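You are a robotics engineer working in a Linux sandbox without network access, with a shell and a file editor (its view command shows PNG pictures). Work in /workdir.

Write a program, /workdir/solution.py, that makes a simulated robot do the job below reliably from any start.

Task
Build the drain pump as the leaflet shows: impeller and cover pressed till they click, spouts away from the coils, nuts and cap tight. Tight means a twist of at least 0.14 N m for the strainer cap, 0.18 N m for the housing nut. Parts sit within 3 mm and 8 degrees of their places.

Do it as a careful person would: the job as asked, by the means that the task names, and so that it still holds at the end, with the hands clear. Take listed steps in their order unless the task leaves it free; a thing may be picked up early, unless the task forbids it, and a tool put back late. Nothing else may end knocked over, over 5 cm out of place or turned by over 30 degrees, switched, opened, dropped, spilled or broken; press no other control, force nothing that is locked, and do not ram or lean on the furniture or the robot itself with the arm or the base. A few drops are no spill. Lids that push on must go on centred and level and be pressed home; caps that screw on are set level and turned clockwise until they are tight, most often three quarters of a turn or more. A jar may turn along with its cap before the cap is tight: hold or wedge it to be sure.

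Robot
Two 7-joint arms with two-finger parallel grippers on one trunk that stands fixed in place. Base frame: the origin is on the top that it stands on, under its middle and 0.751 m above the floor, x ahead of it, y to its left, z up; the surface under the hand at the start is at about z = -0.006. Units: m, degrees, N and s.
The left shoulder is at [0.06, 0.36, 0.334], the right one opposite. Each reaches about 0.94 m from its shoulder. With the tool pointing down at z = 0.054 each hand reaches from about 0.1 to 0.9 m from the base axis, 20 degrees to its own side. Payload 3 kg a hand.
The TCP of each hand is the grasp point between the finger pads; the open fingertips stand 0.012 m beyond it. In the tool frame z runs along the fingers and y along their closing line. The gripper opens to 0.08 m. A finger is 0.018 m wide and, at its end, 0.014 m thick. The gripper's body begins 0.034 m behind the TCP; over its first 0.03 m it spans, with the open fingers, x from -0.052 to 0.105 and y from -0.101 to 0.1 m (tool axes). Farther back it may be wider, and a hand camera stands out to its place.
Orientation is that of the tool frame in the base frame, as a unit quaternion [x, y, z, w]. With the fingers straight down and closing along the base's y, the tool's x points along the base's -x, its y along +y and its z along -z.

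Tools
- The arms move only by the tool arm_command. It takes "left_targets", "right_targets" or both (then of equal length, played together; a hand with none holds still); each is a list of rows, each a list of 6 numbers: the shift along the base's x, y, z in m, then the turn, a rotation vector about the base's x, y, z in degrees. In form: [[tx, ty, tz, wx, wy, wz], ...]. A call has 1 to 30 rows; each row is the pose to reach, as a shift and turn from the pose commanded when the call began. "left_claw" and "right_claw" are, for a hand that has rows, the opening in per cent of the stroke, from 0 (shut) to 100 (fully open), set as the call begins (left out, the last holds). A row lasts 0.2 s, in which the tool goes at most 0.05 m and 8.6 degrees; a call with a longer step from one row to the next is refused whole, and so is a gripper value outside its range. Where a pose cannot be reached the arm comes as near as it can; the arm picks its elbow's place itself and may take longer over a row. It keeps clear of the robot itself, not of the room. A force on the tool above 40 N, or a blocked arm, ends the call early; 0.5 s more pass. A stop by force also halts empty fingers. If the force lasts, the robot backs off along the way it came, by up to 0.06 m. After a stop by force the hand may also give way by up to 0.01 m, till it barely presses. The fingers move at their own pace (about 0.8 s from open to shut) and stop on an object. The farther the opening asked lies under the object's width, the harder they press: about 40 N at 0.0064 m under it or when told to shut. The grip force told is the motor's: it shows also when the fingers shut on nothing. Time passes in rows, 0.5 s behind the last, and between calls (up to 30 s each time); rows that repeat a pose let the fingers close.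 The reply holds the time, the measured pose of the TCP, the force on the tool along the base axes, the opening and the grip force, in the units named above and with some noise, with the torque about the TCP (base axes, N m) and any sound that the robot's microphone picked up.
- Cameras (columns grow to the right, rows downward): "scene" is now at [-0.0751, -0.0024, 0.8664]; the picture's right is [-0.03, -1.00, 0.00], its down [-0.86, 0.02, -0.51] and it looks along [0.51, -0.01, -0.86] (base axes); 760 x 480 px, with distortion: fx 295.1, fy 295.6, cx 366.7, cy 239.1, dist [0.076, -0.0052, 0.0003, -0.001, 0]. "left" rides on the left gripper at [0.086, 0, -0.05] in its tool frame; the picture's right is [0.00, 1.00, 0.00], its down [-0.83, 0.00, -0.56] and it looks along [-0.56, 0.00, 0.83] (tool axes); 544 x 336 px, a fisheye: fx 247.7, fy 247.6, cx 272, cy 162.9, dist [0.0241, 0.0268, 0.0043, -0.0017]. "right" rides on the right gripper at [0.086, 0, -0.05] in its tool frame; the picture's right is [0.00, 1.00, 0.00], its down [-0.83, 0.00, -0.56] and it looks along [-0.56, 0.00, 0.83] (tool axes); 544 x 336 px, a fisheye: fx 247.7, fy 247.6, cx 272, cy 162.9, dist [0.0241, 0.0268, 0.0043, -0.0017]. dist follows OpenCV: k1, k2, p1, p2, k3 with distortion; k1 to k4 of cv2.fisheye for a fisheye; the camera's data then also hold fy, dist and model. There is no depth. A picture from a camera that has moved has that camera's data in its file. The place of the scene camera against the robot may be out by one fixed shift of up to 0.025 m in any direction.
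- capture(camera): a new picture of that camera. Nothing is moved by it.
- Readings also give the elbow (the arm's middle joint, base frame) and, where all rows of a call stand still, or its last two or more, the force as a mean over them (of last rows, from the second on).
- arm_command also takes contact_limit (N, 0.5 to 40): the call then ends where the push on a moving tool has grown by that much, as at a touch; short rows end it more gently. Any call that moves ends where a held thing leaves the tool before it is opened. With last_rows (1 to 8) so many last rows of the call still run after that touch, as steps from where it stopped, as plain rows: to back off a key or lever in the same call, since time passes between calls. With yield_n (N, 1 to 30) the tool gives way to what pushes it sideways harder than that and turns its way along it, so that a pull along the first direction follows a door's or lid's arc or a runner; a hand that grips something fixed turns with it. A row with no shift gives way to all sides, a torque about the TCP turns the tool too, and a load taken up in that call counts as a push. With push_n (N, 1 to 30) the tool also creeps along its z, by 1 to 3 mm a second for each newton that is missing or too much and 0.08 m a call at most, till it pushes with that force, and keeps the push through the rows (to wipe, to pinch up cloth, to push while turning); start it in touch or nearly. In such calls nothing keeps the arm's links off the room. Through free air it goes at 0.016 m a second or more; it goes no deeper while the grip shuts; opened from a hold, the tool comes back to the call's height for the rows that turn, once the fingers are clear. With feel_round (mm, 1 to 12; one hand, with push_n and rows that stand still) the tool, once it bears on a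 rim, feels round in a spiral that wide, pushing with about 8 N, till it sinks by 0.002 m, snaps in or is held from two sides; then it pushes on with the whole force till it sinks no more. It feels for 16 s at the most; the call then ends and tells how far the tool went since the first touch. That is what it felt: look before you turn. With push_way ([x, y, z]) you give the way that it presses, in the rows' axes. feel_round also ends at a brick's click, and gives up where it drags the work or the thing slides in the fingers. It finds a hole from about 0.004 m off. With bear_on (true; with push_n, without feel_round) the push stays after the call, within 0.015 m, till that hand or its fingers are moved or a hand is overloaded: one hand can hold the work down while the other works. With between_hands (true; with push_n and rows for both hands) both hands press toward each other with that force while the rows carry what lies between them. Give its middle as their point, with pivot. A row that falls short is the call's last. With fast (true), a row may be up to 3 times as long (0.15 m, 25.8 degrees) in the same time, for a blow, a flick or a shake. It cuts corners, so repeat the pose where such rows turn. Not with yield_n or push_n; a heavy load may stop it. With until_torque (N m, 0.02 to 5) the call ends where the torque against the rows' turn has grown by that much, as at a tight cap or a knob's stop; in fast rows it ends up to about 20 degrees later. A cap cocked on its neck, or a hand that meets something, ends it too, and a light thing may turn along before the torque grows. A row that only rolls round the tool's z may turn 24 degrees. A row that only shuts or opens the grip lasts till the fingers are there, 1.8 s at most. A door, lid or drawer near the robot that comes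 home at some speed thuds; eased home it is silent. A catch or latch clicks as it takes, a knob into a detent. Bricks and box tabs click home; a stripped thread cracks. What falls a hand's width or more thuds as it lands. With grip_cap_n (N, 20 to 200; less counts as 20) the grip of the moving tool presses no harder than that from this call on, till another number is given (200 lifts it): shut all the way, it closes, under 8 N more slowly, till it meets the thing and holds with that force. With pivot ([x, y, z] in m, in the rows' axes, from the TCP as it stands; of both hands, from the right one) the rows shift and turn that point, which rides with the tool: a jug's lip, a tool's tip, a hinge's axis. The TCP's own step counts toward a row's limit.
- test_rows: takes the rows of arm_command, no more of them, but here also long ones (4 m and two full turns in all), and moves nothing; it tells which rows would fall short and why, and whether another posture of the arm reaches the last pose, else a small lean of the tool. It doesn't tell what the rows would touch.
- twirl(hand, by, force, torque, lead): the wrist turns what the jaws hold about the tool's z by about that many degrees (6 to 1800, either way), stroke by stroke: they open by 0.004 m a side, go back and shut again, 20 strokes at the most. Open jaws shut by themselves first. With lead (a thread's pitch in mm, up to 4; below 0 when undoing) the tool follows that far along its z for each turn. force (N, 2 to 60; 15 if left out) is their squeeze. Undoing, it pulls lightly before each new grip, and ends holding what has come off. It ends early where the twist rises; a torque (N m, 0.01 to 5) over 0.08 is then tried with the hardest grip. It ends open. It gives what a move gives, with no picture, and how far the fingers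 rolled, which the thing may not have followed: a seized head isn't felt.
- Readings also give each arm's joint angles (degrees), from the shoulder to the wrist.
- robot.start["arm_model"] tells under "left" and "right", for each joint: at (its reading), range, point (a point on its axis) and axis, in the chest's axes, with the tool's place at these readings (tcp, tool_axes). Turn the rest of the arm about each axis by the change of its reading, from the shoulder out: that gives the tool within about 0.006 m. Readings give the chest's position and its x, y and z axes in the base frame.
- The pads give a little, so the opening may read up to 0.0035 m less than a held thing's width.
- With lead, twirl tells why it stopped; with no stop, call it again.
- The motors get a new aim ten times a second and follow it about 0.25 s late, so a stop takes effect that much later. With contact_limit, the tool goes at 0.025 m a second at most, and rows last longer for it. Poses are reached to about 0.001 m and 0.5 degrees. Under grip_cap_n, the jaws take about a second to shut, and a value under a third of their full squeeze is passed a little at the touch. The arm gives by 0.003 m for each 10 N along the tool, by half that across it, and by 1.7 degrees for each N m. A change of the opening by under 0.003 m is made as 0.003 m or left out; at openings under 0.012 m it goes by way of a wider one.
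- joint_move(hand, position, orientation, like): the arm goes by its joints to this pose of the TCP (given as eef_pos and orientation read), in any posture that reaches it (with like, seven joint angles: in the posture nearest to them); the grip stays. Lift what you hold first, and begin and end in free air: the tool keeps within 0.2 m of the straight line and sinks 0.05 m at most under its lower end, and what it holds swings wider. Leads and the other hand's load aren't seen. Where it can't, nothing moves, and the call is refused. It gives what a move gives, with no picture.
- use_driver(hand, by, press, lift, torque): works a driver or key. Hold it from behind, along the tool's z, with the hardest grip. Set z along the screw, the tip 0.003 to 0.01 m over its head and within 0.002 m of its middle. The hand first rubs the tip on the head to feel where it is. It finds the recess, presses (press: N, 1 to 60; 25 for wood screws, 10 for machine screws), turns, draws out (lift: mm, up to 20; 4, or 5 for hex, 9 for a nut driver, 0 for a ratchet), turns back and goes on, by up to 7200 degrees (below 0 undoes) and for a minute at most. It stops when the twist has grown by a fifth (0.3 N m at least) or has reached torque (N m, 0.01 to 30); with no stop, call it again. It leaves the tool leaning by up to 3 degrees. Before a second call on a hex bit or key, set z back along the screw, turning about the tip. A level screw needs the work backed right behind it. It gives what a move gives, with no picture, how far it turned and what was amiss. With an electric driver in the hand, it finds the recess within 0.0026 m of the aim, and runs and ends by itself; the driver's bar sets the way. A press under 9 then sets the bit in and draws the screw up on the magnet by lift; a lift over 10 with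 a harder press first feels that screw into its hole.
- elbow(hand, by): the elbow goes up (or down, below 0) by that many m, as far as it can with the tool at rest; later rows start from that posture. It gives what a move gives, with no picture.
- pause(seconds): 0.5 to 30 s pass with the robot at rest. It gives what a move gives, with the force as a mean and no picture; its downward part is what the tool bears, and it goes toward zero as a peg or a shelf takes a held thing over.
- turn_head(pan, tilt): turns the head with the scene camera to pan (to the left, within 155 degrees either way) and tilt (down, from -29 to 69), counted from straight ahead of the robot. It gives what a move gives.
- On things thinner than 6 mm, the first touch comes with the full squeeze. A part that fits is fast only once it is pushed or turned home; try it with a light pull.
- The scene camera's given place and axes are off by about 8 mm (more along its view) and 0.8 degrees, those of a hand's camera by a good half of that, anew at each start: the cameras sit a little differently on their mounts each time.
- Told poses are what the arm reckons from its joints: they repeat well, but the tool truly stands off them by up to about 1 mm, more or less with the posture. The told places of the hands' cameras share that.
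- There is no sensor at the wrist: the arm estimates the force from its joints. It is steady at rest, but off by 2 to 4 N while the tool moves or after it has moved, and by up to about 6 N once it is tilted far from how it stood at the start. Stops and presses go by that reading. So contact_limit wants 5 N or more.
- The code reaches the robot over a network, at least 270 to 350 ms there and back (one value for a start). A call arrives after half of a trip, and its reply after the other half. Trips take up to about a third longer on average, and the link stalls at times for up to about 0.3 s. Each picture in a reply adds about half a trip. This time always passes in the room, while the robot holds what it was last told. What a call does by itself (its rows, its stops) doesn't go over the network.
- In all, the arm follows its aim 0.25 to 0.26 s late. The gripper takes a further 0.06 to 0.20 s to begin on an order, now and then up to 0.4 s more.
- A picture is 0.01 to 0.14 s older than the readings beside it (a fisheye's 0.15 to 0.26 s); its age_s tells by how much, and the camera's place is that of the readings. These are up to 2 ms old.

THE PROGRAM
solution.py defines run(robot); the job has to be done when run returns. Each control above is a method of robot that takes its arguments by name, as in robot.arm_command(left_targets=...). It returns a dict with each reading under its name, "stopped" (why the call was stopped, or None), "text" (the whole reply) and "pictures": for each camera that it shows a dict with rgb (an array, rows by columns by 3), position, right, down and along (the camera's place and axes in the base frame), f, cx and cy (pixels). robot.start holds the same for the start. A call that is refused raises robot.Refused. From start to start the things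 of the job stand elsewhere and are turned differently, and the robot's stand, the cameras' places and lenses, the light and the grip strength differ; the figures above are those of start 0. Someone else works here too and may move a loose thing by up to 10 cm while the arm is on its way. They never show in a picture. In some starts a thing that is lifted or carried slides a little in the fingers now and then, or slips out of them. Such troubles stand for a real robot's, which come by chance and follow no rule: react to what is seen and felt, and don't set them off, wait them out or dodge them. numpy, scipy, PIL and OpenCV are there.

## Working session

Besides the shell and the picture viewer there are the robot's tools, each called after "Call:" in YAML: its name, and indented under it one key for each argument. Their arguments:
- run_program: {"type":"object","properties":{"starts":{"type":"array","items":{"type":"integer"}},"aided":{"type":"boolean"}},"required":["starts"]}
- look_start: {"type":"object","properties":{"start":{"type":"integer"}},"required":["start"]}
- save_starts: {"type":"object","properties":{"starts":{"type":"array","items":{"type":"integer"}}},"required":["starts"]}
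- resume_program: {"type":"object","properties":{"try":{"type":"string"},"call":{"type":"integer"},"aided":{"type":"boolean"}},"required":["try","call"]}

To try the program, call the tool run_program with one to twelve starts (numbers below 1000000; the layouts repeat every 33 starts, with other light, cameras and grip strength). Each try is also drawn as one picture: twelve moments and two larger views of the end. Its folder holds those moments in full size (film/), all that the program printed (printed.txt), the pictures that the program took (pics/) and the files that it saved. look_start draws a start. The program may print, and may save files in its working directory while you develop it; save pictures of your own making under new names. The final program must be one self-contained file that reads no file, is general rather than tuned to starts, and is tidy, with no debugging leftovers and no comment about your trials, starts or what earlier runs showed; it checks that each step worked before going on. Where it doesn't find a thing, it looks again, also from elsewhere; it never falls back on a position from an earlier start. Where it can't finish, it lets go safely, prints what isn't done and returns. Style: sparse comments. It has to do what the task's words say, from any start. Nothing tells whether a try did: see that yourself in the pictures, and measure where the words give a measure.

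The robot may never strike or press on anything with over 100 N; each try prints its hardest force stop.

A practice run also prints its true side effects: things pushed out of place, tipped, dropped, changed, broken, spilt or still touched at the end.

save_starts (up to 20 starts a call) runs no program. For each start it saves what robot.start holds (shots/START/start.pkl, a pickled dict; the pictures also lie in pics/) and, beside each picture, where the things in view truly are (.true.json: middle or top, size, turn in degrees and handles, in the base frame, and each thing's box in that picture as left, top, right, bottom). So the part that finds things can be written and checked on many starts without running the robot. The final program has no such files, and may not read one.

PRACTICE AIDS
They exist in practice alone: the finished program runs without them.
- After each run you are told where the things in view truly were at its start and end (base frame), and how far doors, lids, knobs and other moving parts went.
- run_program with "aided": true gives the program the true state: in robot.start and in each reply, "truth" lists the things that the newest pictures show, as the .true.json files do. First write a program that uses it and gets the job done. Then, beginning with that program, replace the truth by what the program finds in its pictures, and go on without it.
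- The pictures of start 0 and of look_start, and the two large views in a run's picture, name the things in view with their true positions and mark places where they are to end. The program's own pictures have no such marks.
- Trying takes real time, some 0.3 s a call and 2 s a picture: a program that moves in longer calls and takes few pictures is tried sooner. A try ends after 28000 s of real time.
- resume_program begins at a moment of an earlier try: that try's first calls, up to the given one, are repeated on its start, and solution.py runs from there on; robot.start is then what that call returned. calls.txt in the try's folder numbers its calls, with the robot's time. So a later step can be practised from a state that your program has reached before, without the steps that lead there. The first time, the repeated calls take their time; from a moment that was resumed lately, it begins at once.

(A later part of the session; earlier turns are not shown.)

```bash
cd /workdir && cat src/h_cell.py src/j_plan.py dev/plan_test.py dev/fake.py
```

```text
# ---------------------------------------------------------------- the work cell

@dataclasses.dataclass(eq=False)
class Thing:
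    shape: Shape
    pose: np.ndarray = None


@dataclasses.dataclass(eq=False)
class Part:
    """A part of the pump, with its measures in mm."""

    name: str
    shape: Shape
    tone: tuple
    radius: float
    grips: list           # yaw of the hand, width between the pads, offset from the axis
    tips: tuple           # how far up the part the fingertips end, coming from above and from below
    entry: float          # height of its foot on the motor: where it first meets the pump,
    release: float        # where the fingers let go of it,
    home: float           # and where it ends
    places: tuple = ((0, 0),)
    period: int = 0       # the turn after which it looks the same; 0 if it is round
    keyed: bool = False
    topples: bool = True
    push_gap: float = 0   # opening of the fingers that press on its top
    clicks: bool = False
    twist: float = 0
    pitch: float = 0
    pose: np.ndarray = None
    place: tuple = (0, 0)

    def attitudes(self):
        """Groups of the ways in which the part may rest, the commonest first."""
        spins = range(0, self.period or 1, 10)
        yield [turn(Z, spin) for spin in spins]
        if self.topples:
            yield from ([turn(Z, a) @ turn(Y, 90) @ turn(Z, spin) for a in range(0, 360, 12)] for spin in spins[::9])
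            yield [turn(Z, spin) @ turn(Y, 180) for spin in spins]

    def grasps(self, pose):
        """Ways to take the part at a pose: cost, tool pose on the part, and width."""
        lying, found = abs(pose[2, 2]) < 0.6, []
        for (yaw, width, offset), lean in itertools.product(self.grips, range(-174, 181, 6)):
            hand = hand_pose(yaw, lean)
            _, sideways, down = pose[2, :3] @ hand[:3, :3]
            if down > -0.55 or abs(sideways) > 0.45:
                continue
            depth = PAD_TIP * abs(hand[2, 2]) + PAD_HALF * abs(hand[2, 0])
            hand = shift(z=(self.tips[0] + depth if abs(lean) <= 90 else self.tips[1] - depth) * MM) @ hand
            across = turn(Z, yaw)[:3, 0]
            for lift in (0, 3.5, 7) if lying else (0, 2):
                away = (across * np.sign(pose[2, :3] @ across) if lying else Z) * lift * MM
                cost = (min(abs(lean), 180 - abs(lean)) / 28) ** 2 + 3 * sideways ** 2 + lift / (7 if lying else 1)
                found.append((cost, shift(*away) @ hand @ shift(y=offset * MM), width * MM))
        return sorted(found, key=lambda grasp: grasp[0])

    def seats(self, place, height):
        yaws = range(0, 360, self.period if self.keyed else 15)
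        return [shift(*np.r_[place, height] * MM) @ turn(Z, yaw) for yaw in yaws]


def all_round(width, offsets=(0,)):
    return [(yaw, width, offset) for yaw in range(0, 360, 15) for offset in offsets]


def pump_parts():
    """The parts in the leaflet's order."""
    nuts = [Part(f"{which} housing nut", NUT, (-0.95, 0.15, 0), 12.5, all_round(25), (13, 17), 80, 72, 66,
                 places=((-STUD, 0), (STUD, 0)), twist=0.18, pitch=1) for which in ("first", "second")]
    return [
        Part("rotor", ROTOR, (-1, 0, 0.02), 14, all_round(12), (40, 54), 63, 25, 20),
        Part("bearing", BEARING, (-0.5, 0.68, -0.12), 16, all_round(32), (4.5, 7.5), 86, 61.5, 59.5,
             topples=False, push_gap=18),
        Part("impeller", IMPELLER, (0.15, 0.02, 0), 20, [g for g in all_round(37.5) if g[0] % 60 != 30], (4, 9),
             86, 76.5, 75, period=60, clicks=True),
        Part("seal", SEAL, (-0.6, 0.7, 0.24), 26, all_round(6, (-22.7, 22.7)), (4.5, 4.5), 93, 90, 60,
             topples=False, push_gap=44),
        Part("housing", HOUSING, (-0.6, 0, 0), 40, all_round(48), (62, 30), 93, 60.5, 60, period=360, keyed=True,
             push_gap=34),
        *nuts,
        Part("strainer", STRAINER, (-0.95, -0.58, 0.06), 18, all_round(12), (37, 50), 138, 103.5, 96),
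        Part("strainer cap", CAP, (-0.85, 0.02, 0.02), 28, all_round(56.5), (12, 17), 148, 132, 127,
             twist=0.14, pitch=3),
        Part("terminal cover", COVER, (0.08, 0.75, -0.24), 13, [(0, 18, 0), (90, 26, 0), (180, 18, 0), (270, 26, 0)],
             (5, 13), 54, 46, 44, places=((0, TERMINAL),), period=180, keyed=True, clicks=True)]


class Cell:
    """The robot and what it knows of the things round it."""

    def __init__(self, robot):
        self.robot, self.readings, self.snaps = robot, dict(robot.start), 0
        self.arms = [Arm(self, side) for side in ("left", "right")]
        self.table, self.headroom = -0.008, 0.1
        self.pump, self.leaflet, self.boards = Thing(MOTOR), Thing(UNSEEN, np.eye(4)), []
        self.loose, self.fitted = pump_parts(), []
        self.body = [Thing(MAST, np.eye(4))] + [Thing(shape, shift(*arm.chain.shoulder[:2]))
                                                for arm in self.arms for shape in (ARM_FOOT, FOOT_PLATE)]

    def call(self, control, **arguments):
        try:
            reply = getattr(self.robot, control)(**arguments)
        except self.robot.Refused as refusal:
            raise Trouble(f"{control} was refused: {refusal}") from None
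        self.readings.update(reply)
        self.snaps += any("heard" in line and ("snap" in line or "click" in line)
                          for line in reply["text"].splitlines())
        return reply

    def things(self, ignore=()):
        return [(thing.shape, thing.pose) for thing in (*self.body, self.leaflet, self.pump, *self.boards, *self.loose)
                if thing.pose is not None and thing not in ignore]

    def room(self, points, radii, ignore=()):
        """For each set of balls, its least distance to the table and the things on it."""
        hull = points.min(1), points.max(1)
        gaps = [shape_gap(shape, pose, points, radii, hull) for shape, pose in self.things(ignore)]
        return np.min(gaps + [(points[..., 2] - radii).min(1) - self.table - self.headroom], axis=0)

    def in_view(self, target, eye):
        """Whether nothing but what is at a point itself stands between it and the eye."""
        line = np.linspace(target, eye, 24)
        for shape, pose in self.things():
            points = apply(inverse(pose), line)
            boxed = ((points > shape.low) & (points < shape.high)).all(1)
            boxed &= norm(line - target) > 0.05 * boxed[0]
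            if boxed.any() and shape.distance(points[boxed]).min() < 0:
                return False
        return True


# ---------------------------------------------------------------- planning

APPROACH, HOVER = 0.045, 0.028
OPEN_BY, RELEASE_BY = 14 * MM, 9 * MM


@dataclasses.dataclass
class Pick:
    cost: float
    arm: Arm = None
    grasp: np.ndarray = None
    width: float = 0.0
    posture: np.ndarray = None


@dataclasses.dataclass
class Load:
    part: Part
    pose: np.ndarray
    width: float
    seen: np.ndarray = None


def cheapest(options):
    return min(options, key=lambda option: option[0], default=(np.inf, None, None))


class Planner:
    """Chooses arms and grasps for one part, with all other things where they are now."""

    def __init__(self, scout, part):
        self.scout, self.cell, self.part, self.known = scout, scout.cell, part, {}

    def seats(self):
        """Poses at which the part may be let go on the pump, each with the height from which it is lowered."""
        part, taken = self.part, [other.place for other in self.cell.fitted if other.shape is self.part.shape]
        return [(self.cell.pump.pose @ seat, (part.entry - part.release) * MM + HOVER)
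                for place in part.places if place not in taken for seat in part.seats(place, part.release)]

    def delivery(self, arm, grasp, width, goals):
        """The cost, first posture and goal of the best way to lower the part with a grasp."""
        options = []
        for goal in goals:
            pose = goal[0] @ grasp
            key = arm.side, width, (pose.round(4) + 0).tobytes()
            if key not in self.known and pose[2, 2] < -0.55:
                self.known[key] = arm.access(pose, goal[1] * Z, width + RELEASE_BY, [self.part])
            options.append((*self.known.get(key, NO_WAY), goal))
        return cheapest(options)

    def transfer(self, pose, goals, limit=np.inf):
        """The best pick of the part at a pose by which one arm can take it to one of the goals."""
        pick, grasps = Pick(limit), self.part.grasps(pose)
        ignore = [] if pose is self.part.pose else [self.part]
        for arm in self.scout.by_readiness():
            if min(norm((goal[:3, 3] - arm.chain.shoulder)[:2]) for goal, _ in goals) > 0.9:
                continue
            for cost, grasp, width in grasps:
                cost += 0.4 * arm.parked
                if cost + 1.5 > pick.cost:
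                    break
                tool = pose @ grasp
                for way in (Z, unit(Z - tool[:3, 2])):
                    reaching, posture = arm.access(tool, APPROACH * way, width + OPEN_BY, ignore)
                    if posture is not None or tool[2, 2] < -0.9:
                        break
                if cost + reaching + 0.7 < pick.cost:
                    cost += reaching + self.delivery(arm, grasp, width, goals)[0]
                    if cost < pick.cost:
                        pick = Pick(cost, arm, grasp, width, posture)
        return pick

    def clearings(self):
        """Even, free spots on the table, those with most room and in easy reach of both arms first."""
        cell, mosaic, shape = self.cell, self.scout.mosaic, self.part.shape
        points = mosaic.points[::6, ::6][(mosaic.mean(mosaic.top, 0.09) > 0.99)[::6, ::6]]
        points[:, 2] = cell.table + 0.015
        radius = norm(shape.points[:, :2]).max()
        upright = np.concatenate(outlines(cell.things([self.part]), flat=False))
        room = cdist(points[:, :2], upright[upright[:, 2] < 0.2, :2]).min(1) - radius
        stretch = np.max([np.abs(norm((points - arm.chain.shoulder)[:, :2]) - 0.48) for arm in cell.arms], axis=0)
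        merit = np.minimum(room, 0.07) - 0.4 * np.maximum(stretch, 0.1)
        merit[(room < 0.015) | ~mosaic.seen[tuple(mosaic.cells(points).T)]] = -np.inf
        disc, spots = Shape(Drum(radius / MM, 0, 1)), []
        for k in np.argsort(-merit)[:np.isfinite(merit).sum()]:
            if all(norm(spot - points[k]) > 0.06 for spot in spots):
                level = self.scout.level_under(disc, shift(*points[k]), 5 * MM)
                if level is not None:
                    spots.append(points[k])
                    yield [(shift(*points[k, :2], level) @ turn(Z, yaw), APPROACH)
                           for yaw in range(0, 360, 30 if self.part.keyed else 15)]

    def next_move(self):
        """A pick and its goals: on the pump if one grasp serves, else where the part can be taken better."""
        part, seats = self.part, self.seats()
        direct = self.transfer(part.pose, seats)
        if direct.cost < 7.5:
            return direct, None
        for goals in itertools.islice(self.clearings(), 5):
            limit = min(direct.cost - 2, 7.5)
            if part.keyed:
                goals = [goal for goal in goals if self.transfer(goal[0], seats, limit).arm]
            elif not self.transfer(goals[0][0], seats, limit).arm:
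                continue
            pick = self.transfer(part.pose, goals, direct.cost) if goals else Pick(np.inf)
            if pick.arm:
                return pick, goals
        if direct.arm:
            return direct, None
        raise Trouble("no arm can take it")

    def push(self, point, gap, avoid=None):
        """The arm, first posture and tool pose to press down on a point with the fingertips."""
        found = np.inf, None, None, None
        for lean, arm in itertools.product((0, 12, -12, 20, -20, 28, -28, 40), self.cell.arms):
            cost = (lean / 25) ** 2 + 0.6 * arm.parked
            for yaw in range(0, 360, 15) if cost + 1 < found[0] else ():
                pose = shift(*point) @ hand_pose(heading(self.cell.pump.pose[:3, 0]) + yaw, lean)
                pose = pose @ shift(np.sign(lean) * PAD_HALF * MM, 0, -PAD_TIP * MM)
                if avoid is None or abs(pose[:3, 1] @ avoid) < 0.6:
                    effort, posture = arm.access(shift(z=2 * MM) @ pose, APPROACH * Z, gap, [self.part])
                    found = cheapest([found, (cost + effort, arm, posture, pose)])
        if found[1] is None:
            raise Trouble("no arm can press it")
        return found[1:]

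    def stroke(self, point, gap):
        """The arm, first posture and angle of the longest clockwise stroke about an upright axis through a point."""
        cell, options = self.cell, []
        outward = (point - cell.pump.pose[:3, 3])[:2]
        beside_neck = norm(outward) > 0.03
        yaws = heading(outward) + np.arange(35, -36, -5) if beside_neck else np.arange(480, 0, -10)
        poses = [shift(*point) @ hand_pose(yaw) for yaw in yaws]
        free = cell.arms[0].hand_room(poses, gap, ignore=[self.part, cell.pump]) > 3 * MM
        for arm, k in itertools.product(cell.arms, np.flatnonzero(free[:-3])):
            postures, sense = arm.chain.postures(poses[k]), arm.chain.signs[6]
            end = arm.chain.high[6] if sense > 0 else arm.chain.low[6]
            clear = min(yaws[k] - yaws[k + np.r_[free[k:], False].argmin() - 1], 120)
            angles = np.minimum(np.abs(end - postures[:, 6]) - 10, clear)
            costs = arm.strain(postures) + 0.5 * arm.parked + 250 / np.maximum(angles, 1)
            options += [(costs[i], arm, postures[i], angles[i]) for i in np.argsort(costs)[:9:4] if costs[i] < 20]
        for _, arm, posture, stroke in sorted(options, key=lambda option: option[0]):
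            swept = posture + np.outer(np.linspace(0, stroke * arm.chain.signs[6], 7), np.eye(7)[6])
            track = arm.chain.follow(posture, [shift(z=z) @ arm.chain.tool(posture) for z in (0.015, 0.03)])
            if track is not None and arm.link_room(np.r_[swept, track]).min() > 0:
                return arm, track[-1], stroke
        raise Trouble("no arm can turn it")


exec(open('/workdir/dev/load.py').read()); exec(open('/workdir/dev/fake.py').read())
KEY={'rotor':'magnet rotor','bearing':'brass bearing','impeller':'white impeller','seal':'red pump seal','housing':'pump housing','nut':'housing nut','strainer':'blue strainer','cap':'strainer cap','cover':'yellow terminal cover'}
def full_truth(s):
    f=glob.glob(f'/workdir/runs/*_start{s+33}/survey.pkl')
    return pickle.load(open(f[-1],'rb'))['truth'] if f else truth(s)
def setup(s):
    st=pickle.load(open(f'/workdir/shots/{s}/start.pkl','rb')); T=full_truth(s); R=Fake(st)
    for h in R.ch: R.set(h,PARKED)
    F=Fitter(R); c=F.cell; c.readings.update(R.r); get=lambda n:[t for t in T if t['name']==n]
    c.pump.pose=true_pose(get('pump motor')[0]); c.table=c.pump.pose[2,3]; c.headroom=0
    c.leaflet=Thing(LEAFLET,true_pose(get('pump leaflet')[0])@shift(-.0955))
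    c.boards=[Thing(SH[t['name']],placed(true_pose(t),np.r_[t['centre'][:2],c.table])) for t in T if 'board' in t['name']]
    rng=np.random.default_rng(s)
    for p in c.loose:
        ts=get(KEY[p.name.split()[-1]]); k=int('second' in p.name)
        if len(ts)<=k: continue
        t=ts[k]; A=turn(Z,t['yaw'])
        if t['tilt']>45: A=turn(Z,rng.uniform(0,360))@turn(Y,90)@turn(Z,90*p.keyed)
        elif t['tilt']>3 and c.boards:
            b=min(c.boards,key=lambda b:norm(b.pose[:3,3]-t['centre'])); l=apply(inverse(b.pose),t['centre']); i=np.argmax(abs(l[:2])-b.shape.high[:2]); o=b.pose[:3,i]*np.sign(l[i]); A=turn(np.cross(Z,o),t['tilt'])@A
        p.pose=F.scout.settled(p,placed(A,t['centre'])@shift(*-p.shape.middle))
    m=Mosaic.__new__(Mosaic); r,cc=np.mgrid[-0.06:0.7:m.STEP,-0.78:0.78:m.STEP]; m.points=np.stack([r,cc,0*r],-1); m.top=(abs(cc-c.pump.pose[1,3])<.6)&(r>-.03)
    m.seen=(apply(inverse(c.leaflet.pose),m.points)[...,0]<0)&(norm(m.points-c.pump.pose[:3,3])>.06); F.scout.mosaic=m
    return F,R
if __name__=='__main__':
  for s in map(int,sys.argv[1:]):
    F,R=setup(s); c=F.cell; out=f'{s}:'; t0=time.time()
    for p in list(c.loose):
        out+=' | '+p.name.split()[-1][:3]
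        try:
            for _ in range(3):
                if p.pose is None: out+=' ?'; p.place=p.places[-1]; break
                pl=Planner(F.scout,p); pick,goals=pl.next_move(); lean=180-tilt(pick.grasp)
                out+=f' {pick.arm.side[0].upper()}{lean:.0f}:{pick.cost:.1f}'
                g=pl.delivery(pick.arm,pick.grasp,pick.width,goals or pl.seats())[2]; p.pose=g[0]
                if goals is None:
                    p.place=min(p.places,key=lambda q:norm(apply(inverse(c.pump.pose),g[0][:3,3])[:2]/MM-q)); break
                out+='>'
            pl=Planner(F.scout,p)
            if p.twist: a,q,st=pl.stroke(apply(c.pump.pose,np.r_[p.place,p.home+27]*MM),p.grips[0][1]*MM+.009); out+=f' s{a.side[0]}{st:.0f}/{a.strain(q)[0]:.1f}'
            if p.clicks or p.shape is SEAL:
                top=apply(c.pump.pose,np.r_[p.place,p.home]*MM+p.shape.high*Z); a,q,P=pl.push(top,p.push_gap*MM); out+=f' p{a.side[0]}{180-tilt(P):.0f}'
        except Trouble as e: out+=f' !!!{e}'
        c.pump.shape=c.pump.shape.joined(p.shape,p.seats(p.place,p.home)[0]); c.loose.remove(p); c.fitted.append(p)
    print(out,round(time.time()-t0),flush=True)
# kinematic stand-in for the robot
class Fake:
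    class Refused(Exception): pass
    def __init__(s, start):
        s.start = start; s.r = {k: v for k, v in start.items() if k != 'pictures'}; s.r['text'] = ''; s.n = {}
        s.ch = {h: Chain(start, h) for h in ('left', 'right')}
        s.mount = {h: inverse(quat_pose(start, h)) @ cam_pose(start['pictures'][h]) for h in s.ch}
    def set(s, h, q):
        T = s.ch[h].tool(q); s.r[h + '_joint angles'] = list(q); s.r[h + '_eef_pos'] = list(T[:3, 3]); s.r[h + '_orientation'] = list(Rotation.from_matrix(T[:3, :3]).as_quat())
    def count(s, k): s.n[k] = s.n.get(k, 0) + 1
    def joint_move(s, hand, position, orientation, like):
        s.count('joint'); s.set(hand, np.array(like)); return dict(s.r)
    def test_rows(s, **a): return dict(s.r)
    def arm_command(s, **a):
        s.count('rows')
        for h in s.ch:
            if h + '_targets' in a:
                T = quat_pose(s.r, h); Q = s.ch[h].follow(s.r[h + '_joint angles'], [stepped(T, np.array(x)) for x in a[h + '_targets']])
                if Q is None: print('FAKE: rows out of reach'); s.count('SHORT')
                else: s.set(h, Q[-1])
                if h + '_claw' in a: s.r[h + '_finger_gap'] = a[h + '_claw'] * .0008
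        return dict(s.r)
    def capture(s, camera):
        s.count('pic'); p = dict(s.start['pictures'][camera]); T = quat_pose(s.r, camera) @ s.mount[camera]
        p.update(position=T[:3, 3], right=T[:3, 0], down=T[:3, 1], along=T[:3, 2]); return dict(s.r, pictures={camera: p})
```

```bash
cd /workdir && cat src/e_vision.py src/f_search.py
```

```text
# ---------------------------------------------------------------- pictures

def camera_pose(picture):
    pose = shift(*picture["position"])
    pose[:3, :3] = Rotation.from_matrix(np.c_[picture["right"], picture["down"], picture["along"]]).as_matrix()
    return pose


def sample(image, pixels):
    flat = np.asarray(pixels, np.float32).reshape(-1, pixels.shape[-2], 2)
    values = cv2.remap(image, flat, None, cv2.INTER_LINEAR, borderMode=cv2.BORDER_REPLICATE)
    return values.reshape(pixels.shape[:-1] + image.shape[2:])


class Camera:
    """A hand's fisheye: its lens, its place on the hand as told, and its place as measured."""

    def __init__(self, picture, told):
        self.focal = np.array([picture["f"], picture["fy"]])
        self.centre = np.array([picture["cx"], picture["cy"]])
        self.dist = np.r_[picture["dist"][::-1], 1.0]
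        self.size = np.array(picture["rgb"].shape[1::-1])
        self.told = self.mount = told

    def pixels(self, points):
        r = np.hypot(points[..., 0], points[..., 1]) + 1e-12
        theta = np.arctan2(r, points[..., 2])
        return (theta * np.polyval(self.dist, theta ** 2) / r)[..., None] * points[..., :2] * self.focal + self.centre

    def rays(self, pixels):
        flat = (np.asarray(pixels, float) - self.centre) / self.focal
        theta = r = norm(flat) + 1e-12
        for _ in range(8):
            theta = r / np.polyval(self.dist, theta ** 2)
        return np.concatenate([flat * (np.sin(theta) / r)[..., None], np.cos(theta)[..., None]], axis=-1)

    def covers(self, pixels):
        inside = (pixels > 4).all(-1) & (pixels < self.size - (5, 45)).all(-1)
        return inside & (norm(pixels - self.centre) < FIELD * self.focal[0])


class View:
    """One picture of a hand camera."""

    def __init__(self, camera, picture, gap, load=None):
        self.camera = camera
        self.in_hand = [(fingers(round(gap / MM)), np.eye(4))] + ([(load.part.shape, load.pose)] if load else [])
        self.told = camera_pose(picture)
        self.image = cv2.GaussianBlur(picture["rgb"].astype(np.float32), (0, 0), 0.6)

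    @property
    def tool(self):
        return self.told @ inverse(self.camera.told)

    @property
    def pose(self):
        return self.tool @ self.camera.mount

    def grain(self):
        channels = self.image @ CONTRAST
        return oriented(channels, edge_level(cv2.blur(channels[..., 0], (7, 7))))

    def pixels(self, points):
        return self.camera.pixels(apply(inverse(self.pose), points))

    def screens(self, others, sought=None):
        """All that may hide something in this view, as pairs of shape and pose."""
        return [(shape, self.tool @ pose) for shape, pose in self.in_hand if shape is not sought] + list(others)

    def openness(self, others):
        """For each pixel, 0 on the hand, on what stands up from the table and at the border, and 1 well clear."""
        mask = np.zeros(self.image.shape[:2], np.uint8)
        cv2.circle(mask, self.camera.centre.astype(int), int(FIELD * self.camera.focal[0]), 1, -1)
        mask[FINGER_ROW:] = mask[0] = mask[:, [0, -1]] = 0
        fade = np.minimum(cv2.distanceTransform(mask, cv2.DIST_L2, 3) / 30, 1)
        for corners in outlines(self.screens(others), flat=False):
            points = apply(inverse(self.pose), corners)
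            points = points[unit(points)[:, 2] > -0.3]
            if len(points):
                cv2.fillConvexPoly(mask, cv2.convexHull(self.camera.pixels(points).astype(np.int32)), 0)
        return fade * np.minimum(cv2.distanceTransform(mask, cv2.DIST_L2, 3) / 6, 1)


def is_flat(corners):
    size = np.ptp(corners, axis=0)
    return size[2] < 0.011 and norm(size) > 0.3


def outlines(things, flat):
    solids = [apply(pose, corners) for shape, pose in things for corners in shape.corners]
    return [corners for corners in solids if is_flat(corners) == flat]


class Sight:
    """The edges that a shape should show in a view, and where the picture has them."""

    def __init__(self, view, shape, pose, others=(), most=2000):
        self.view = view
        eye = view.pose[:3, 3]
        rows, trust = shape.edges(apply(inverse(pose), eye), most)
        points = apply(pose, rows[:, 0])
        shown = view.camera.covers(view.pixels(points))
        line = np.linspace(apply(pose, shape.middle), eye, 12)
        for other, place in view.screens(others, shape):
            if norm(line - apply(place, other.middle)).min() < shape.reach + other.reach + 0.01:
                shown &= ~other.hides(apply(inverse(place), points), apply(inverse(place), eye))
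        self.rows, self.trust = rows[shown], trust[shown]

    def project(self, pose):
        rows = carried(inverse(self.view.pose) @ pose, self.rows)
        rows[:, 1:] = rows[:, :1] + 0.1 * MM * rows[:, 1:]
        at, ahead, out = self.view.camera.pixels(rows).transpose(1, 0, 2)
        across = unit(ahead - at)[:, ::-1] * (1, -1)
        return at, across * np.where(dot(across, out - at) < 0, -1, 1)[:, None]

    def measure(self, pose, spread, search=0):
        """Finds the nearest clear edge across each model edge, within about twice the spread in pixels.

        With search, the whole outline is first moved by up to that many pixels to where it fits best.
        """
        at, self.across = self.project(pose)
        if not len(at):
            self.found, self.offset, self.weight = at, np.zeros(0), np.zeros(0)
            return
        if search:
            moves = np.mgrid[-search:search + 1, -search:search + 1].reshape(2, -1).T
            grain = sample(self.view.grain, moves[:, None] + at)
            fits = grain.reshape(len(moves), -1) @ (doubled(self.across) * self.trust[:, None]).ravel()
            at = at + moves[np.argmax(fits * (1 - 0.15 * dot(moves, moves) / search ** 2))]
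        steps = np.arange(-int(4 * spread) - 3, int(4 * spread) + 4) * 0.5
        line = at[:, None] + steps[:, None] * self.across[:, None]
        along = (self.across[:, ::-1] * (1, -1))[:, None]
        profile = sum(sample(self.view.image, line + k * along) for k in (-1, 0, 1)) / 3
        slope = norm((profile[:, 2:] - profile[:, :-2]) @ CONTRAST)
        slope /= edge_level(profile.mean((1, 2)))[:, None]
        before, middle, after = slope[:, :-2], slope[:, 1:-1], slope[:, 2:]
        peaks = (middle >= before) & (middle > after)
        merit = peaks * middle / (1 + 0.15 * middle) * np.exp(-0.5 * (steps[2:-2] / spread) ** 2)
        top = np.arange(len(at)), merit.argmax(1)
        bend = np.maximum(2 * middle - before - after, 1e-6)[top]
        self.offset = steps[2:-2][top[1]] + np.clip(0.25 * (after - before)[top] / bend, -0.25, 0.25)
        self.weight = peaks[top] * middle[top] ** 2 / (1 + middle[top] ** 2)
        self.found = at + self.offset[:, None] * self.across

    def misfit(self, pose):
        return dot(self.view.pixels(apply(pose, self.rows[:, 0])) - self.found, self.across)

    def support(self):
        return self.weight * np.exp(-0.5 * (self.offset / 0.8) ** 2)


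CONTRAST = np.array([[0.33, 1.0, 0.4], [0.34, -1.0, 0.4], [0.33, 0.0, -0.8]], np.float32)
FIELD, FINGER_ROW = 1.08, 228
POSE_UNITS = np.array([MM, MM, MM, 1, 1, 1])


def edge_level(brightness):
    """The slope, in grey levels per pixel, from which on an edge counts."""
    return 1.2 + 0.02 * brightness


def oriented(channels, level):
    """For each pixel, how clear an edge it lies on, with twice the angle of the edge's normal."""
    gx, gy = (cv2.Sobel(channels, cv2.CV_32F, k, 1 - k, scale=1 / 8) for k in (1, 0))
    xx, yy, xy = dot(gx, gx), dot(gy, gy), dot(gx, gy)
    return np.stack([xx - yy, 2 * xy], axis=-1) / (xx + yy + 2 * level ** 2)[..., None]


def doubled(normals):
    x, y = normals[..., 0], normals[..., 1]
    return np.stack([x * x - y * y, 2 * x * y], axis=-1).astype(np.float32)


def adjust(scenery, doubt, search=0):
    """Fits parameters to the edges in the pictures.

    scenery maps the parameters to a list of (view, shape, pose, occluders); doubt is how far each may be off.
    Returns the parameters and the sights.
    """
    doubt = np.asarray(doubt, float)
    x = np.zeros(len(doubt))
    for k, spread in enumerate((3, 2, 2, 1.5, 1, 1, 1)):
        items = scenery(x)
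        if k % 3 == 0 or k == 1 and search:
            sights = [Sight(*item) for item in items]
        for sight, item in zip(sights, items):
            sight.measure(item[2], spread, 0 if k else search)

        def misfit(values):
            return np.concatenate([sight.misfit(item[2]) for sight, item in zip(sights, scenery(values))])

        errors = misfit(x)
        slopes = np.stack([(misfit(x + 0.01 * e) - errors) / 0.01 for e in np.eye(len(x))], axis=1)
        clarity, step = np.concatenate([s.weight * s.trust for s in sights]), 0 * x
        for width in np.geomspace(0.6 * spread + (0 if k else search), 0.6 * spread, 4):
            weights = clarity / (1 + ((errors + slopes @ step) / width) ** 2) ** 2
            normal = slopes.T @ (weights[:, None] * slopes) + np.diag(doubt ** -2)
            step = -np.linalg.solve(normal, slopes.T @ (weights * errors) + x / doubt ** 2)
        x = x + step
    for sight, item in zip(sights, scenery(x)):
        sight.measure(item[2], 1.0)
    return x, sights


def support(sights):
    """The share of the expected edges that the pictures show."""
    weights = np.concatenate([s.trust for s in sights])
    return float(np.concatenate([s.support() for s in sights]) @ weights / (weights.sum() + 5))


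# ---------------------------------------------------------------- finding things

TONES = np.array([[1 / 3, 1, 0.5], [1 / 3, 0, -1], [1 / 3, -1, 0.5]], np.float32)
FLAT_ON_TABLE = (5, 5, 0.01, 0.01, 0.01, 3)
TONE_SPREAD = np.array([0.35, 0.2, 0.1], np.float32)


class Mosaic:
    """The table from above, pieced together from views, as brightness, warmth and redness against the bare top."""

    STEP = 2.5 * MM

    def __init__(self, views, height, others=()):
        rows, columns = np.mgrid[-0.06:0.7:self.STEP, -0.78:0.78:self.STEP]
        self.points = np.stack([rows, columns, np.full_like(rows, height)], axis=-1)
        total, weights = 0, 1e-9
        for view in views:
            pixels = view.pixels(self.points)
            weight = unit(view.pose[:3, 3] - self.points)[..., 2] ** 12 * sample(view.openness(others), pixels)
            total, weights = total + weight[..., None] * np.log(sample(view.image, pixels) + 4), weights + weight
        self.seen = weights > 1e-3
        nearest = ndimage.distance_transform_edt(~self.seen, return_distances=False, return_indices=True)
        tone = (total / weights[..., None] @ TONES)[tuple(nearest)].astype(np.float32)
        bare = [ndimage.percentile_filter(tone[4::8, 4::8, k], share, 15) for k, share in enumerate((65, 20, 50))]
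        self.tone = tone - cv2.resize(cv2.blur(np.dstack(bare), (3, 3)), tone.shape[1::-1])
        self.grain = oriented(self.tone / TONE_SPREAD, 0.2) * self.seen[..., None]
        patches = ndimage.label(self.seen & (self.mean(norm(self.grain), 6 * MM) < 0.1))[0]
        self.bare = patches == np.bincount(patches.ravel(), minlength=2)[1:].argmax() + 1
        outline = cv2.convexHull(np.argwhere(self.bare.T).astype(np.int32))
        self.top = cv2.fillPoly(np.zeros(rows.shape, np.uint8), [outline] * bool(self.bare.any()), 1) > 0
        for corners in outlines(others, flat=True):
            cv2.polylines(self.grain, [cv2.convexHull(self.cells(corners)[:, ::-1].copy())], True, (0, 0), 4)

    def cells(self, points):
        return np.round((points - self.points[0, 0])[..., :2] / self.STEP).astype(np.int32)

    def grid(self, radius):
        reach = int(radius / self.STEP)
        return np.moveaxis(np.mgrid[-reach:reach + 1, -reach:reach + 1], 0, -1) * self.STEP

    def mean(self, image, radius):
        disc = norm(self.grid(radius)) <= radius
        return cv2.filter2D(image.astype(np.float32), -1, disc / disc.sum())

    def peaks(self, score, apart, count):
        score, found = np.where(self.seen, score, 0), []
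        while len(found) < count and score.max() > 0:
            found.append(np.unravel_index(score.argmax(), score.shape))
            score[norm(self.points - self.points[found[-1]]) < apart] = 0
        return found

    def spots(self, tone, radius, count):
        """The likeliest places of a thing of some tone and size: it has sharp edges all round, unlike a shadow."""
        outline = self.mean(norm(self.grain), radius + 4 * MM) - norm(self.mean(self.grain, radius + 4 * MM))
        likeness = np.exp(-0.5 * norm((self.tone - tone) / TONE_SPREAD) ** 2)
        score = self.mean(likeness, radius) - 0.7 * self.mean(likeness, radius + 16 * MM)
        score *= np.maximum(outline - 0.03, 0) * self.top * self.mean(self.seen, 0.06)
        return [self.points[at] for at in self.peaks(score, radius + 0.012, count)]

    def oblongs(self, image, half, rim, yaws, count):
        """Poses of the rectangles that stand out most from a rim round them."""
        grid, scores = self.grid(norm(half) + rim), []
        for yaw in yaws:
            out = np.abs(grid @ turn(Z, yaw)[:2, :2]) - half
            inside, around = (out < 0).all(-1), (out < rim).all(-1) & (out >= 0).any(-1)
            scores.append(cv2.filter2D(image.astype(np.float32), -1, inside / inside.sum() - around / around.sum()))
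        scores = np.dstack(scores)
        return [placed(turn(Z, yaws[scores[at].argmax()]), self.points[at])
                for at in self.peaks(scores.max(-1), max(1.5 * min(half), 0.03), count)]


def best_views(views, point, count):
    """The views that have a point nearest and clear of the fingers."""
    clear = [view for view in views
             if view.camera.covers(pixel := view.pixels(point)) and 15 < pixel[1] < FINGER_ROW]
    return sorted(clear, key=lambda view: norm(view.pose[:3, 3] - point))[:count]


def best(trials):
    return max(trials, key=lambda trial: trial[0])


def sweep(views, shape, pose, moves, others):
    """How much of the pictures' edges a shape explains at the best of some shifts of a pose, and that pose."""
    middle, score = apply(pose, shape.middle), np.zeros(len(moves))
    for view in views:
        sight = Sight(view, shape, pose, others, most=300)
        if len(sight.rows):
            at, across = sight.project(pose)
            grain = sample(view.grain, (view.pixels(middle + moves) - view.pixels(middle))[:, None] + at)
            score += grain.reshape(len(moves), -1) @ (doubled(across) * sight.trust[:, None]).ravel()
            score -= 0.25 * sight.trust.sum()
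    return score.max(), shift(*moves[score.argmax()]) @ pose


def shifts(radius, heights):
    span = np.arange(-radius, radius + MM, 2 * MM)
    return np.array(list(itertools.product(span, span, heights)))


def nudged(shape, pose, step):
    """A pose shifted by mm and turned by degrees about the shape's middle."""
    about = shift(*shape.middle)
    return stepped(pose @ about, step * POSE_UNITS) @ inverse(about)


def refine(views, shape, pose, doubt, others=(), search=0):
    """The support for a shape at the pose that fits best near a given one, and that pose."""
    step, sights = adjust(lambda x: [(view, shape, nudged(shape, pose, x), others) for view in views], doubt, search)
    return support(sights), nudged(shape, pose, step)


def identify(views, shape, attitudes, spot, radius, others):
    """Like refine, for a shape that rests near a spot on the table, close to one of some attitudes."""
    moves, trials = shifts(radius, np.linspace(0, BOARD_HEIGHT, 3)), []
    for attitude in attitudes:
        foot = np.r_[apply(attitude, shape.middle)[:2], apply(attitude, shape.points)[:, 2].min()]
        trials.append(sweep(views, shape, shift(*(spot - foot)) @ attitude, moves, others))
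    moves, found = shifts(4 * MM + 0.08 * shape.reach, (-3 * MM, 0, 3 * MM)), best(trials)
    for size in (12, 9, 5):
        tips = [np.r_[0, 0, 0, size * turn(Z, a + 10 * size)[:3, 0]] for a in range(0, 360, 60)]
        found = best([found] + [sweep(views, shape, nudged(shape, found[1], tip), moves, others) for tip in tips])
    return refine(views, shape, found[1], (3, 3, 2, 5, 5, 5), others)
```

```bash
cd /workdir && cat src/i_scout.py src/k_fit.py
```

```text
# ---------------------------------------------------------------- keeping track of things

COPPER = (-0.7, 0.8, 0.06)
SURE, LIKELY, SEEN = 0.6, 0.45, 0.36


class Scout:
    """Finds the things on the table and measures where they are."""

    def __init__(self, cell):
        self.cell, self.mosaic = cell, None

    def explore(self):
        cell = self.cell
        rises = {f"{arm.side}_targets": [[0, 0, max(0.35 - arm.pose[2, 3], 0) * k / 4, 0, 0, 0] for k in range(1, 5)]
                 for arm in cell.arms}
        cell.call("arm_command", **rises)
        for arm in sorted(cell.arms, key=lambda arm: arm.posture[0]):
            arm.travel(PARKED)
        for offset in (0, 15, -12):
            views = self.survey(offset)
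            self.find_leaflet(views)
            if self.find_pump(views) and all(self.calibrate(arm, views) for arm in self.by_readiness()):
                cell.table = cell.pump.pose[2, 3]
                self.take_stock(views)
                cell.headroom = 0
                return
        raise Trouble("the motor was not found")

    def by_readiness(self):
        return sorted(self.cell.arms, key=lambda arm: arm.parked)

    def survey(self, offset):
        return [view for arm in self.by_readiness() for view in arm.survey(offset)]

    def find_leaflet(self, views):
        mosaic = Mosaic(views, self.cell.table + 6 * MM)
        rise = np.clip(np.gradient(mosaic.tone[..., 0], axis=0), -0.05, 0.05) * (mosaic.points[..., 0] > 0.3)
        for pose in mosaic.oblongs(rise, np.array([0.004, 0.21]), 0.03, np.arange(-25, 26), 1):
            self.cell.leaflet = Thing(LEAFLET, pose)

    def find_pump(self, views):
        cell, pump = self.cell, self.cell.pump
        others, attitudes = cell.things([pump]), [turn(Z, a) for a in range(0, 360, 6)]
        for spot in Mosaic(views, cell.table + 0.04, others).spots(COPPER, 0.04, 6):
            merit, pose = identify(best_views(views, spot, 1), pump.shape, attitudes, np.r_[spot[:2], cell.table],
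                                   0.04, others)
            if merit > LIKELY:
                pump.pose = placed(turn(Z, heading(pose[:3, 0])), pose[:3, 3])
                return True
        return False

    def calibrate(self, arm, views):
        """Measures, on the motor, where a camera truly sits on its hand."""
        pump, camera = self.cell.pump, arm.camera
        middle, others = apply(pump.pose, MOTOR.middle), self.cell.things([pump])
        views = best_views([view for view in views if view.camera is camera], middle, 4)
        views += arm.look_round(middle, 0.21, 6, turning=1)
        for search in (20, 5):
            mount, pose = camera.mount, pump.pose

            def scenery(x):
                camera.mount, pump.pose = stepped(mount, x[:6] * POSE_UNITS), stepped(pose, x[6:] * POSE_UNITS)
                return [(view, MOTOR, pump.pose, others) for view in views]

            sights = adjust(scenery, (6, 6, 6, 0.5, 0.5, 0.5, 5, 5, 5, 0.01, 0.01, 3), search)[1]
        if support(sights) < LIKELY:
            camera.mount = camera.told
        return support(sights) >= LIKELY

    def take_stock(self, views):
        """Finds the boards and all loose parts anew."""
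        cell = self.cell
        cell.boards = []
        for part in cell.loose:
            part.pose = None
        self.mosaic = Mosaic(views, cell.table + BOARD_HEIGHT, cell.things())
        wood = np.clip(self.mosaic.tone[..., 1], 0, 0.3) * self.mosaic.top
        for pose in self.mosaic.oblongs(wood, HOUSING_BOARD.high[:2], 0.02, np.arange(-90, 90, 3), 2):
            pose[2, 3], near = cell.table, best_views(views, pose[:3, 3], 4)
            merit, pose, shape = best((*refine(near, shape, pose @ turn(Z, a), FLAT_ON_TABLE, cell.things()), shape)
                                      for shape, a in ((HOUSING_BOARD, 0), (ROTOR_BOARD, 0), (ROTOR_BOARD, 180)))
            cell.boards.append(Thing(shape, pose))
        for part in sorted(cell.loose, key=lambda part: -part.radius / 40 - 3 * abs(part.tone[1])):
            part.pose = next(self.candidates(part, views), None)

    def candidates(self, part, views):
        """Poses at which the views seem to show a part: the clear ones first."""
        cell, doubtful = self.cell, []
        others = cell.things([part])
        mosaic = Mosaic(views, cell.table + 4 * MM + min(part.shape.middle[2], 0.016), others)
        for spot in mosaic.spots(part.tone, part.radius * MM, 12):
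            near = best_views(views, spot, 3)
            found = self.recognise(part, near, np.r_[spot[:2], cell.table], 0.008 + part.shape.reach / 4, SURE)
            if found[0] > SURE:
                yield found[1]
            elif found[0] > SEEN:
                doubtful.append(found)
        yield from (pose for _, pose in sorted(doubtful, key=lambda found: -found[0])[:3])

    def recognise(self, part, views, spot, radius, enough):
        found = 0, None
        for attitudes in part.attitudes():
            if views and found[0] < enough:
                merit, pose = identify(views, part.shape, attitudes, spot, radius, self.cell.things([part]))
                found = best([found, (merit - 0.02 * (tilt(pose) > 45), pose)])
        return found

    def look_at(self, point, distance, count):
        """Views of a point, by the arm that is best placed for it."""
        def awkwardness(arm):
            return abs(norm((point - arm.chain.shoulder)[:2]) - 0.4) + 0.2 * arm.parked

        views = []
        for arm in sorted(self.cell.arms, key=awkwardness):
            views += arm.look_round(point, distance, count) if len(views) < 2 else []
        return views

    def inspect(self, part, pose):
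        """Looks closely at where a part should be; if it is there, measures its pose."""
        part.pose, middle = pose, apply(pose, part.shape.middle)
        foot = max(apply(pose, part.shape.points)[:, 2].min() - BOARD_HEIGHT, self.cell.table)
        merit, pose = self.recognise(part, self.look_at(middle, 0.15 + 0.6 * part.shape.reach, 3),
                                     np.r_[middle[:2], foot], 0.01, 0.55 + 0.45 * (part.shape.reach < 0.025))
        part.pose = self.settled(part, pose) if merit > LIKELY else None
        return part.pose is not None

    def settled(self, part, pose):
        """A measured pose, levelled if the part stands on even ground, and freed of a round part's spin."""
        middle, axis = apply(pose, part.shape.middle), pose[:3, 2]
        if not part.topples and axis[2] < 0:
            axis = -axis
        if angle(axis, Z) < (2 if self.level_under(part.shape, pose) is None else 7):
            axis = Z
        if part.period:
            pose = swing(pose[:3, 2], axis) @ pose
        else:
            pose = turn(Z, heading(axis)) @ turn(Y, angle(axis, Z))
        return placed(pose, middle) @ shift(*-part.shape.middle)

    def level_under(self, shape, pose, margin=0.0):
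        """The height of the ground under a shape, or None if an edge runs under it."""
        points = apply(pose, shape.points)
        for flat, place in self.cell.things():
            if is_flat(flat.corners[0]):
                local = apply(inverse(place), points)
                outside = np.maximum(local - flat.high, flat.low - local)[:, :2].max(1)
                if outside.min() < margin:
                    return apply(place, flat.corners[0])[:, 2].max() if outside.max() < -margin else None
        return self.cell.table

    def locate(self, part):
        """Measures a part where it was last seen, or else looks round there, or else all over the table."""
        last = part.pose
        if last is not None:
            if self.inspect(part, last):
                return
            views = self.look_at(np.r_[last[:2, 3], self.cell.table], 0.33, 3)
            if any(self.inspect(part, pose) for pose in self.candidates(part, views)):
                return
        for offset in (8, -8):
            views = self.survey(offset)
            self.track_pump(best_views(views, self.cell.pump.pose[:3, 3], 3))
            self.take_stock(views)
            rivals = {other: other.pose for other in self.cell.loose if other.radius < 20 and other is not part}
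            for other in rivals:
                other.pose = None
            poses = [part.pose] * (part.pose is not None) + list(self.candidates(part, views))
            for other, pose in rivals.items():
                other.pose = pose
            if any(self.inspect(part, pose) for pose in poses):
                return
        raise Trouble("it was not found")

    def track_pump(self, views):
        """Measures the pump in some views, and searches for it if it is not where it was."""
        cell, pump = self.cell, self.cell.pump
        for _ in range(3):
            merit, pose = refine(views, pump.shape, pump.pose, FLAT_ON_TABLE, cell.things([pump]), 8)
            if merit > SEEN:
                pump.pose = pose
                return
            if self.find_pump(self.look_at(pump.pose[:3, 3], 0.38, 3)) or self.find_pump(self.survey(0)):
                pump.pose[2, 3] = cell.table
            views = self.look_at(apply(pump.pose, pump.shape.middle), 0.24, 2)
        raise Trouble("the pump was not found")


# ---------------------------------------------------------------- assembling

TOUCH = 6
DOWN = [0, 0, -1]
IN_HAND = (2, 0.5, 2, 0.7, 3, 0.7)


class Fitter:
    """Puts the parts on the motor, one after the other."""

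    def __init__(self, robot):
        self.cell = Cell(robot)
        self.scout = Scout(self.cell)

    def install(self, part):
        cell, placed_once = self.cell, False
        for _ in range(8):
            try:
                if not (placed_once and self.rests(part)):
                    snaps, placed_once = cell.snaps, False
                    arm = self.fetch(part)
                    self.insert(arm, part)
                    placed_once = True
                    if not self.rests(part):
                        raise Trouble("it does not sit in its place")
                self.fasten(part, snaps)
                break
            except Trouble as trouble:
                print(f"{part.name}: {trouble}")
                self.recover()
        else:
            raise Trouble(f"the {part.name} could not be fitted")
        yaw = 0 if part.keyed else heading((inverse(cell.pump.pose) @ part.pose)[:3, 0])
        cell.pump.shape = cell.pump.shape.joined(part.shape, part.seats(part.place, part.home)[0] @ turn(Z, yaw))
        cell.loose.remove(part)
        cell.fitted.append(part)

    def fetch(self, part):
        """Returns an arm that holds the part in a way fit for the pump."""
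        for _ in range(4):
            self.scout.locate(part)
            pick, goals = Planner(self.scout, part).next_move()
            self.take(part, pick)
            if goals is None:
                return pick.arm
            self.set_down(pick.arm, goals)
        raise Trouble("it could not be brought into reach")

    def take(self, part, pick):
        arm, others = pick.arm, self.cell.things([part])
        arm.grip(pick.width + OPEN_BY, grip_cap_n=200)
        arm.travel(pick.posture)
        above = arm.pose
        merit, pose = refine([arm.look()], part.shape, part.pose, (2, 2, 0.01, 0.01, 0.01, 0.01), others, 4)
        if merit < SEEN or norm(difference(pose, part.pose)[:3]) > 3 * MM:
            raise Trouble("it is no longer where it was")
        if arm.glide(pose @ pick.grasp, 0.005, contact_limit=TOUCH + 2)["stopped"]:
            raise Trouble("the hand met something on its way to it")
        arm.grip(0)
        held = inverse(pick.grasp)
        held[[0, 2], 3] = (inverse(arm.pose) @ pose)[[0, 2], 3]
        merit, seen = refine([view := arm.look()], part.shape, view.tool @ held, (1, 1, 1, 1, 1, 1), others, 3)
        if abs(arm.gap - pick.width) > 4.5 * MM or merit < SEEN:
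            raise Trouble("the fingers did not close on it properly")
        arm.load, part.pose = Load(part, held, pick.width), None
        arm.load.seen = self.see_load(arm, view, held, 3)[1]
        if arm.glide(above, 0.01)["stopped"]:
            raise Trouble("lifting it was stopped")

    def see_load(self, arm, view, held, search):
        shape, others = arm.load.part.shape, self.cell.things()
        step, sights = adjust(lambda x: [(view, shape, view.tool @ stepped(held, x * POSE_UNITS), others)],
                              IN_HAND, search)
        return support(sights), stepped(held, step * POSE_UNITS)

    def check_load(self, arm, view):
        """Follows a part that has slid in the fingers."""
        load = arm.load
        merit, seen = best(self.see_load(arm, view, turn(Y, lean) @ load.seen, search)
                           for lean, search in ((0, 0), (0, 14), (-8, 14), (8, 14)))
        if merit < SEEN:
            raise Trouble("it does not sit in the fingers as it did")
        points = load.part.shape.points
        if norm(view.pixels(apply(view.tool @ seen, points)) - view.pixels(apply(view.tool @ load.seen, points))).mean() > 1:
            load.pose, load.seen = seen @ inverse(load.seen) @ load.pose, seen

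    def hover(self, arm, goals, over_pump):
        """Brings the load above the best of the goals, which are asked for anew as things are seen to have moved."""
        load = arm.load
        for _ in range(4):
            _, posture, goal = Planner(self.scout, load.part).delivery(arm, inverse(load.pose), load.width, goals())
            if posture is None:
                raise Trouble("its place is out of reach with this grasp")
            arm.travel(posture)
            view, before = arm.look(), self.cell.pump.pose
            self.check_load(arm, view)
            if over_pump:
                self.scout.track_pump([view])
            tool = self.cell.pump.pose @ inverse(before) @ goal[0] @ inverse(load.pose)
            error = difference(arm.pose, shift(z=goal[1]) @ tool)
            if norm(error[:3]) < 5 * MM and norm(error[3:]) < 4:
                return tool
        raise Trouble("it could not be lined up")

    def let_go(self, arm, rise):
        part = arm.load.part
        part.pose, opening, arm.load = arm.pose @ arm.load.pose, arm.load.width + RELEASE_BY, None
        arm.grip(opening)
        arm.glide(shift(z=rise) @ arm.pose, 0.01)

    def set_down(self, arm, goals):
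        tool = self.hover(arm, lambda: goals, False)
        arm.glide(shift(z=-MM) @ tool, 0.005, contact_limit=TOUCH)
        self.let_go(arm, APPROACH)

    def insert(self, arm, part):
        tool = self.hover(arm, Planner(self.scout, part).seats, True)
        foot = (inverse(self.cell.pump.pose) @ tool @ arm.load.pose)[:2, 3] / MM
        part.place = min(part.places, key=lambda place: norm(foot - place))
        depth = (part.entry - part.release) * MM
        for above in (0.012, 0.004):
            if arm.glide(shift(z=depth + above) @ tool, 0.005, contact_limit=TOUCH)["stopped"]:
                raise Trouble("it was stopped above its place")
        arm.glide(tool, 0.004, contact_limit=TOUCH)
        for _ in range(3):
            if arm.pose[2, 3] < tool[2, 3] + 2.5 * MM or not arm.holds():
                break
            arm.rows(np.zeros((2, 6)), push_n=TOUCH, push_way=DOWN, feel_round=3)
            arm.glide(shift(z=min(tool[2, 3] - arm.pose[2, 3], 0)) @ arm.pose, 0.004, contact_limit=TOUCH)
        if arm.pose[2, 3] > tool[2, 3] + depth / 2:
            raise Trouble("it did not go into its place")
        self.let_go(arm, depth + HOVER)

    def height_off(self, part, arm=None):
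        """Looks at the part on the pump: how far it is above its home in mm, or None if it is not there."""
        cell, seat = self.cell, part.seats(part.place, part.home)[0]
        part.pose = cell.pump.pose @ seat
        top = apply(part.pose, part.shape.high * Z)
        views = (arm.look_round if arm else self.scout.look_at)(top, 0.17, 2)
        self.scout.track_pump(views)
        part.pose, others = cell.pump.pose @ seat, cell.things([part])
        moves = shifts(2 * MM, np.arange(-2, 12) * MM)
        spins = [0] if part.keyed else range(0, part.period or 1, 10)
        pose = best(sweep(views, part.shape, part.pose @ turn(Z, spin), moves, others) for spin in spins)[1]
        merit, pose = refine(views, part.shape, pose, (2, 2, 2, 3, 3, 3), others)
        off = (apply(pose, part.shape.middle) - apply(part.pose, part.shape.middle)) / MM
        if merit < SEEN:
            return None
        part.pose = pose
        return off[2] if norm(off[:2]) < 4 and tilt(pose) < 12 else None

    def rests(self, part):
        return self.height_off(part) is not None

    def fasten(self, part, snaps):
        """Presses or screws the part home, and checks that it is."""
        cell = self.cell
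        height = (inverse(cell.pump.pose) @ part.pose)[2, 3] / MM - part.home
        if part.twist:
            self.screw(part)
        elif part.clicks:
            self.press(part, (15, 23, 30), snaps)
        elif part.shape is SEAL:
            self.press(part, (10,), avoid=self.press(part, (10,)))
        elif height > 1.5:
            self.press(part, (10,))
        else:
            return
        height = self.height_off(part)
        if height is None or height > 2 or part.clicks and cell.snaps == snaps:
            raise Trouble("it is not home")

    def press(self, part, forces, snaps=None, avoid=None):
        """Presses on the part's top, harder and harder till it clicks; returns the fingers' closing line."""
        cell = self.cell
        top = apply(cell.pump.pose, np.r_[part.place, part.home] * MM + part.shape.high * Z)
        arm, posture, pose = Planner(self.scout, part).push(top, part.push_gap * MM, avoid)
        arm.grip(part.push_gap * MM)
        arm.travel(posture)
        above = arm.pose
        arm.glide(shift(z=0.014) @ pose, 0.005, contact_limit=TOUCH)
        arm.glide(pose, 0.004, contact_limit=TOUCH)
        if arm.pose[2, 3] > pose[2, 3] + 0.012:
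            raise Trouble("the fingers met something above it")
        for force in forces:
            arm.rows(np.zeros((8, 6)), push_n=force, push_way=DOWN)
            if cell.snaps != snaps:
                break
        arm.glide(above, 0.01)
        return pose[:3, 1]

    def screw(self, part):
        """Turns the part clockwise, stroke by stroke, till it has twice withstood the twist asked for."""
        cell, opening = self.cell, part.grips[0][1] * MM + RELEASE_BY
        point = np.r_[part.place, part.home + 27] * MM
        arm = Planner(self.scout, part).stroke(apply(cell.pump.pose, point), opening)[0]
        if arm.parked:
            self.height_off(part, arm)
        arm, posture, stroke = Planner(self.scout, part).stroke(apply(cell.pump.pose, point), opening)
        arm.grip(opening)
        arm.travel(posture)
        above = arm.pose
        start = placed(above, apply(cell.pump.pose, point))
        for height in (0.008, 0):
            if arm.glide(shift(z=height) @ start, 0.005, contact_limit=TOUCH)["stopped"]:
                raise Trouble("the fingers did not get round it")
        held = 0
        for _ in range(int(360 * (9 / part.pitch + 1) / stroke)):
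            turning = min(stroke, 20) if held else stroke
            shares = np.linspace(0, 1, int(turning / (7 if held else 12)) + 2)
            step = np.array([0, 0, -part.pitch * MM * turning / 360, 0, 0, -turning])
            arm.rows(np.outer(shares, step), 0, until_torque=0.45)
            if arm.gap < opening - 0.015:
                raise Trouble("it is not between the fingers")
            twist = arm.reading("ft_torque")[2]
            arm.grip(opening)
            held = held + 1 if twist - arm.reading("ft_torque")[2] > part.twist + 0.02 else 0
            if held == 2:
                arm.glide(placed(arm.pose, above[:3, 3]), 0.01)
                return
            back = difference(arm.pose, start)
            arm.rows(np.outer(np.linspace(0, 1, int(norm(back[3:]) / 22) + 2)[1:], back))
        raise Trouble("it did not get tight")

    def recover(self):
        """Frees the hands after a step went wrong: what they still hold is set down on the table."""
        for arm in self.cell.arms:
            with contextlib.suppress(Trouble):
                if arm.load and not arm.holds():
                    part, pose = arm.load.part, arm.pose @ arm.load.pose
                    part.pose, arm.load = placed(pose, np.r_[pose[:2, 3], self.cell.table]), None
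                if not arm.load and arm.reading("gripper_force") > 5:
                    arm.grip(arm.gap + RELEASE_BY)
                arm.back_off()
                if arm.load:
                    self.unload(arm)

    def unload(self, arm):
        load, planner = arm.load, Planner(self.scout, arm.load.part)
        for goals in itertools.islice(planner.clearings(), 12):
            if planner.delivery(arm, inverse(load.pose), load.width, goals)[1] is not None:
                return self.set_down(arm, goals)


def run(robot):
    fitter = Fitter(robot)
    cell = fitter.cell
    try:
        fitter.scout.explore()
        for part in list(cell.loose):
            fitter.install(part)
    except Trouble as trouble:
        print(f"Stopped: {trouble}. Not done: {', '.join(part.name for part in cell.loose)}.")
    for arm in cell.arms:
        with contextlib.suppress(Trouble):
            arm.travel(PARKED)
```

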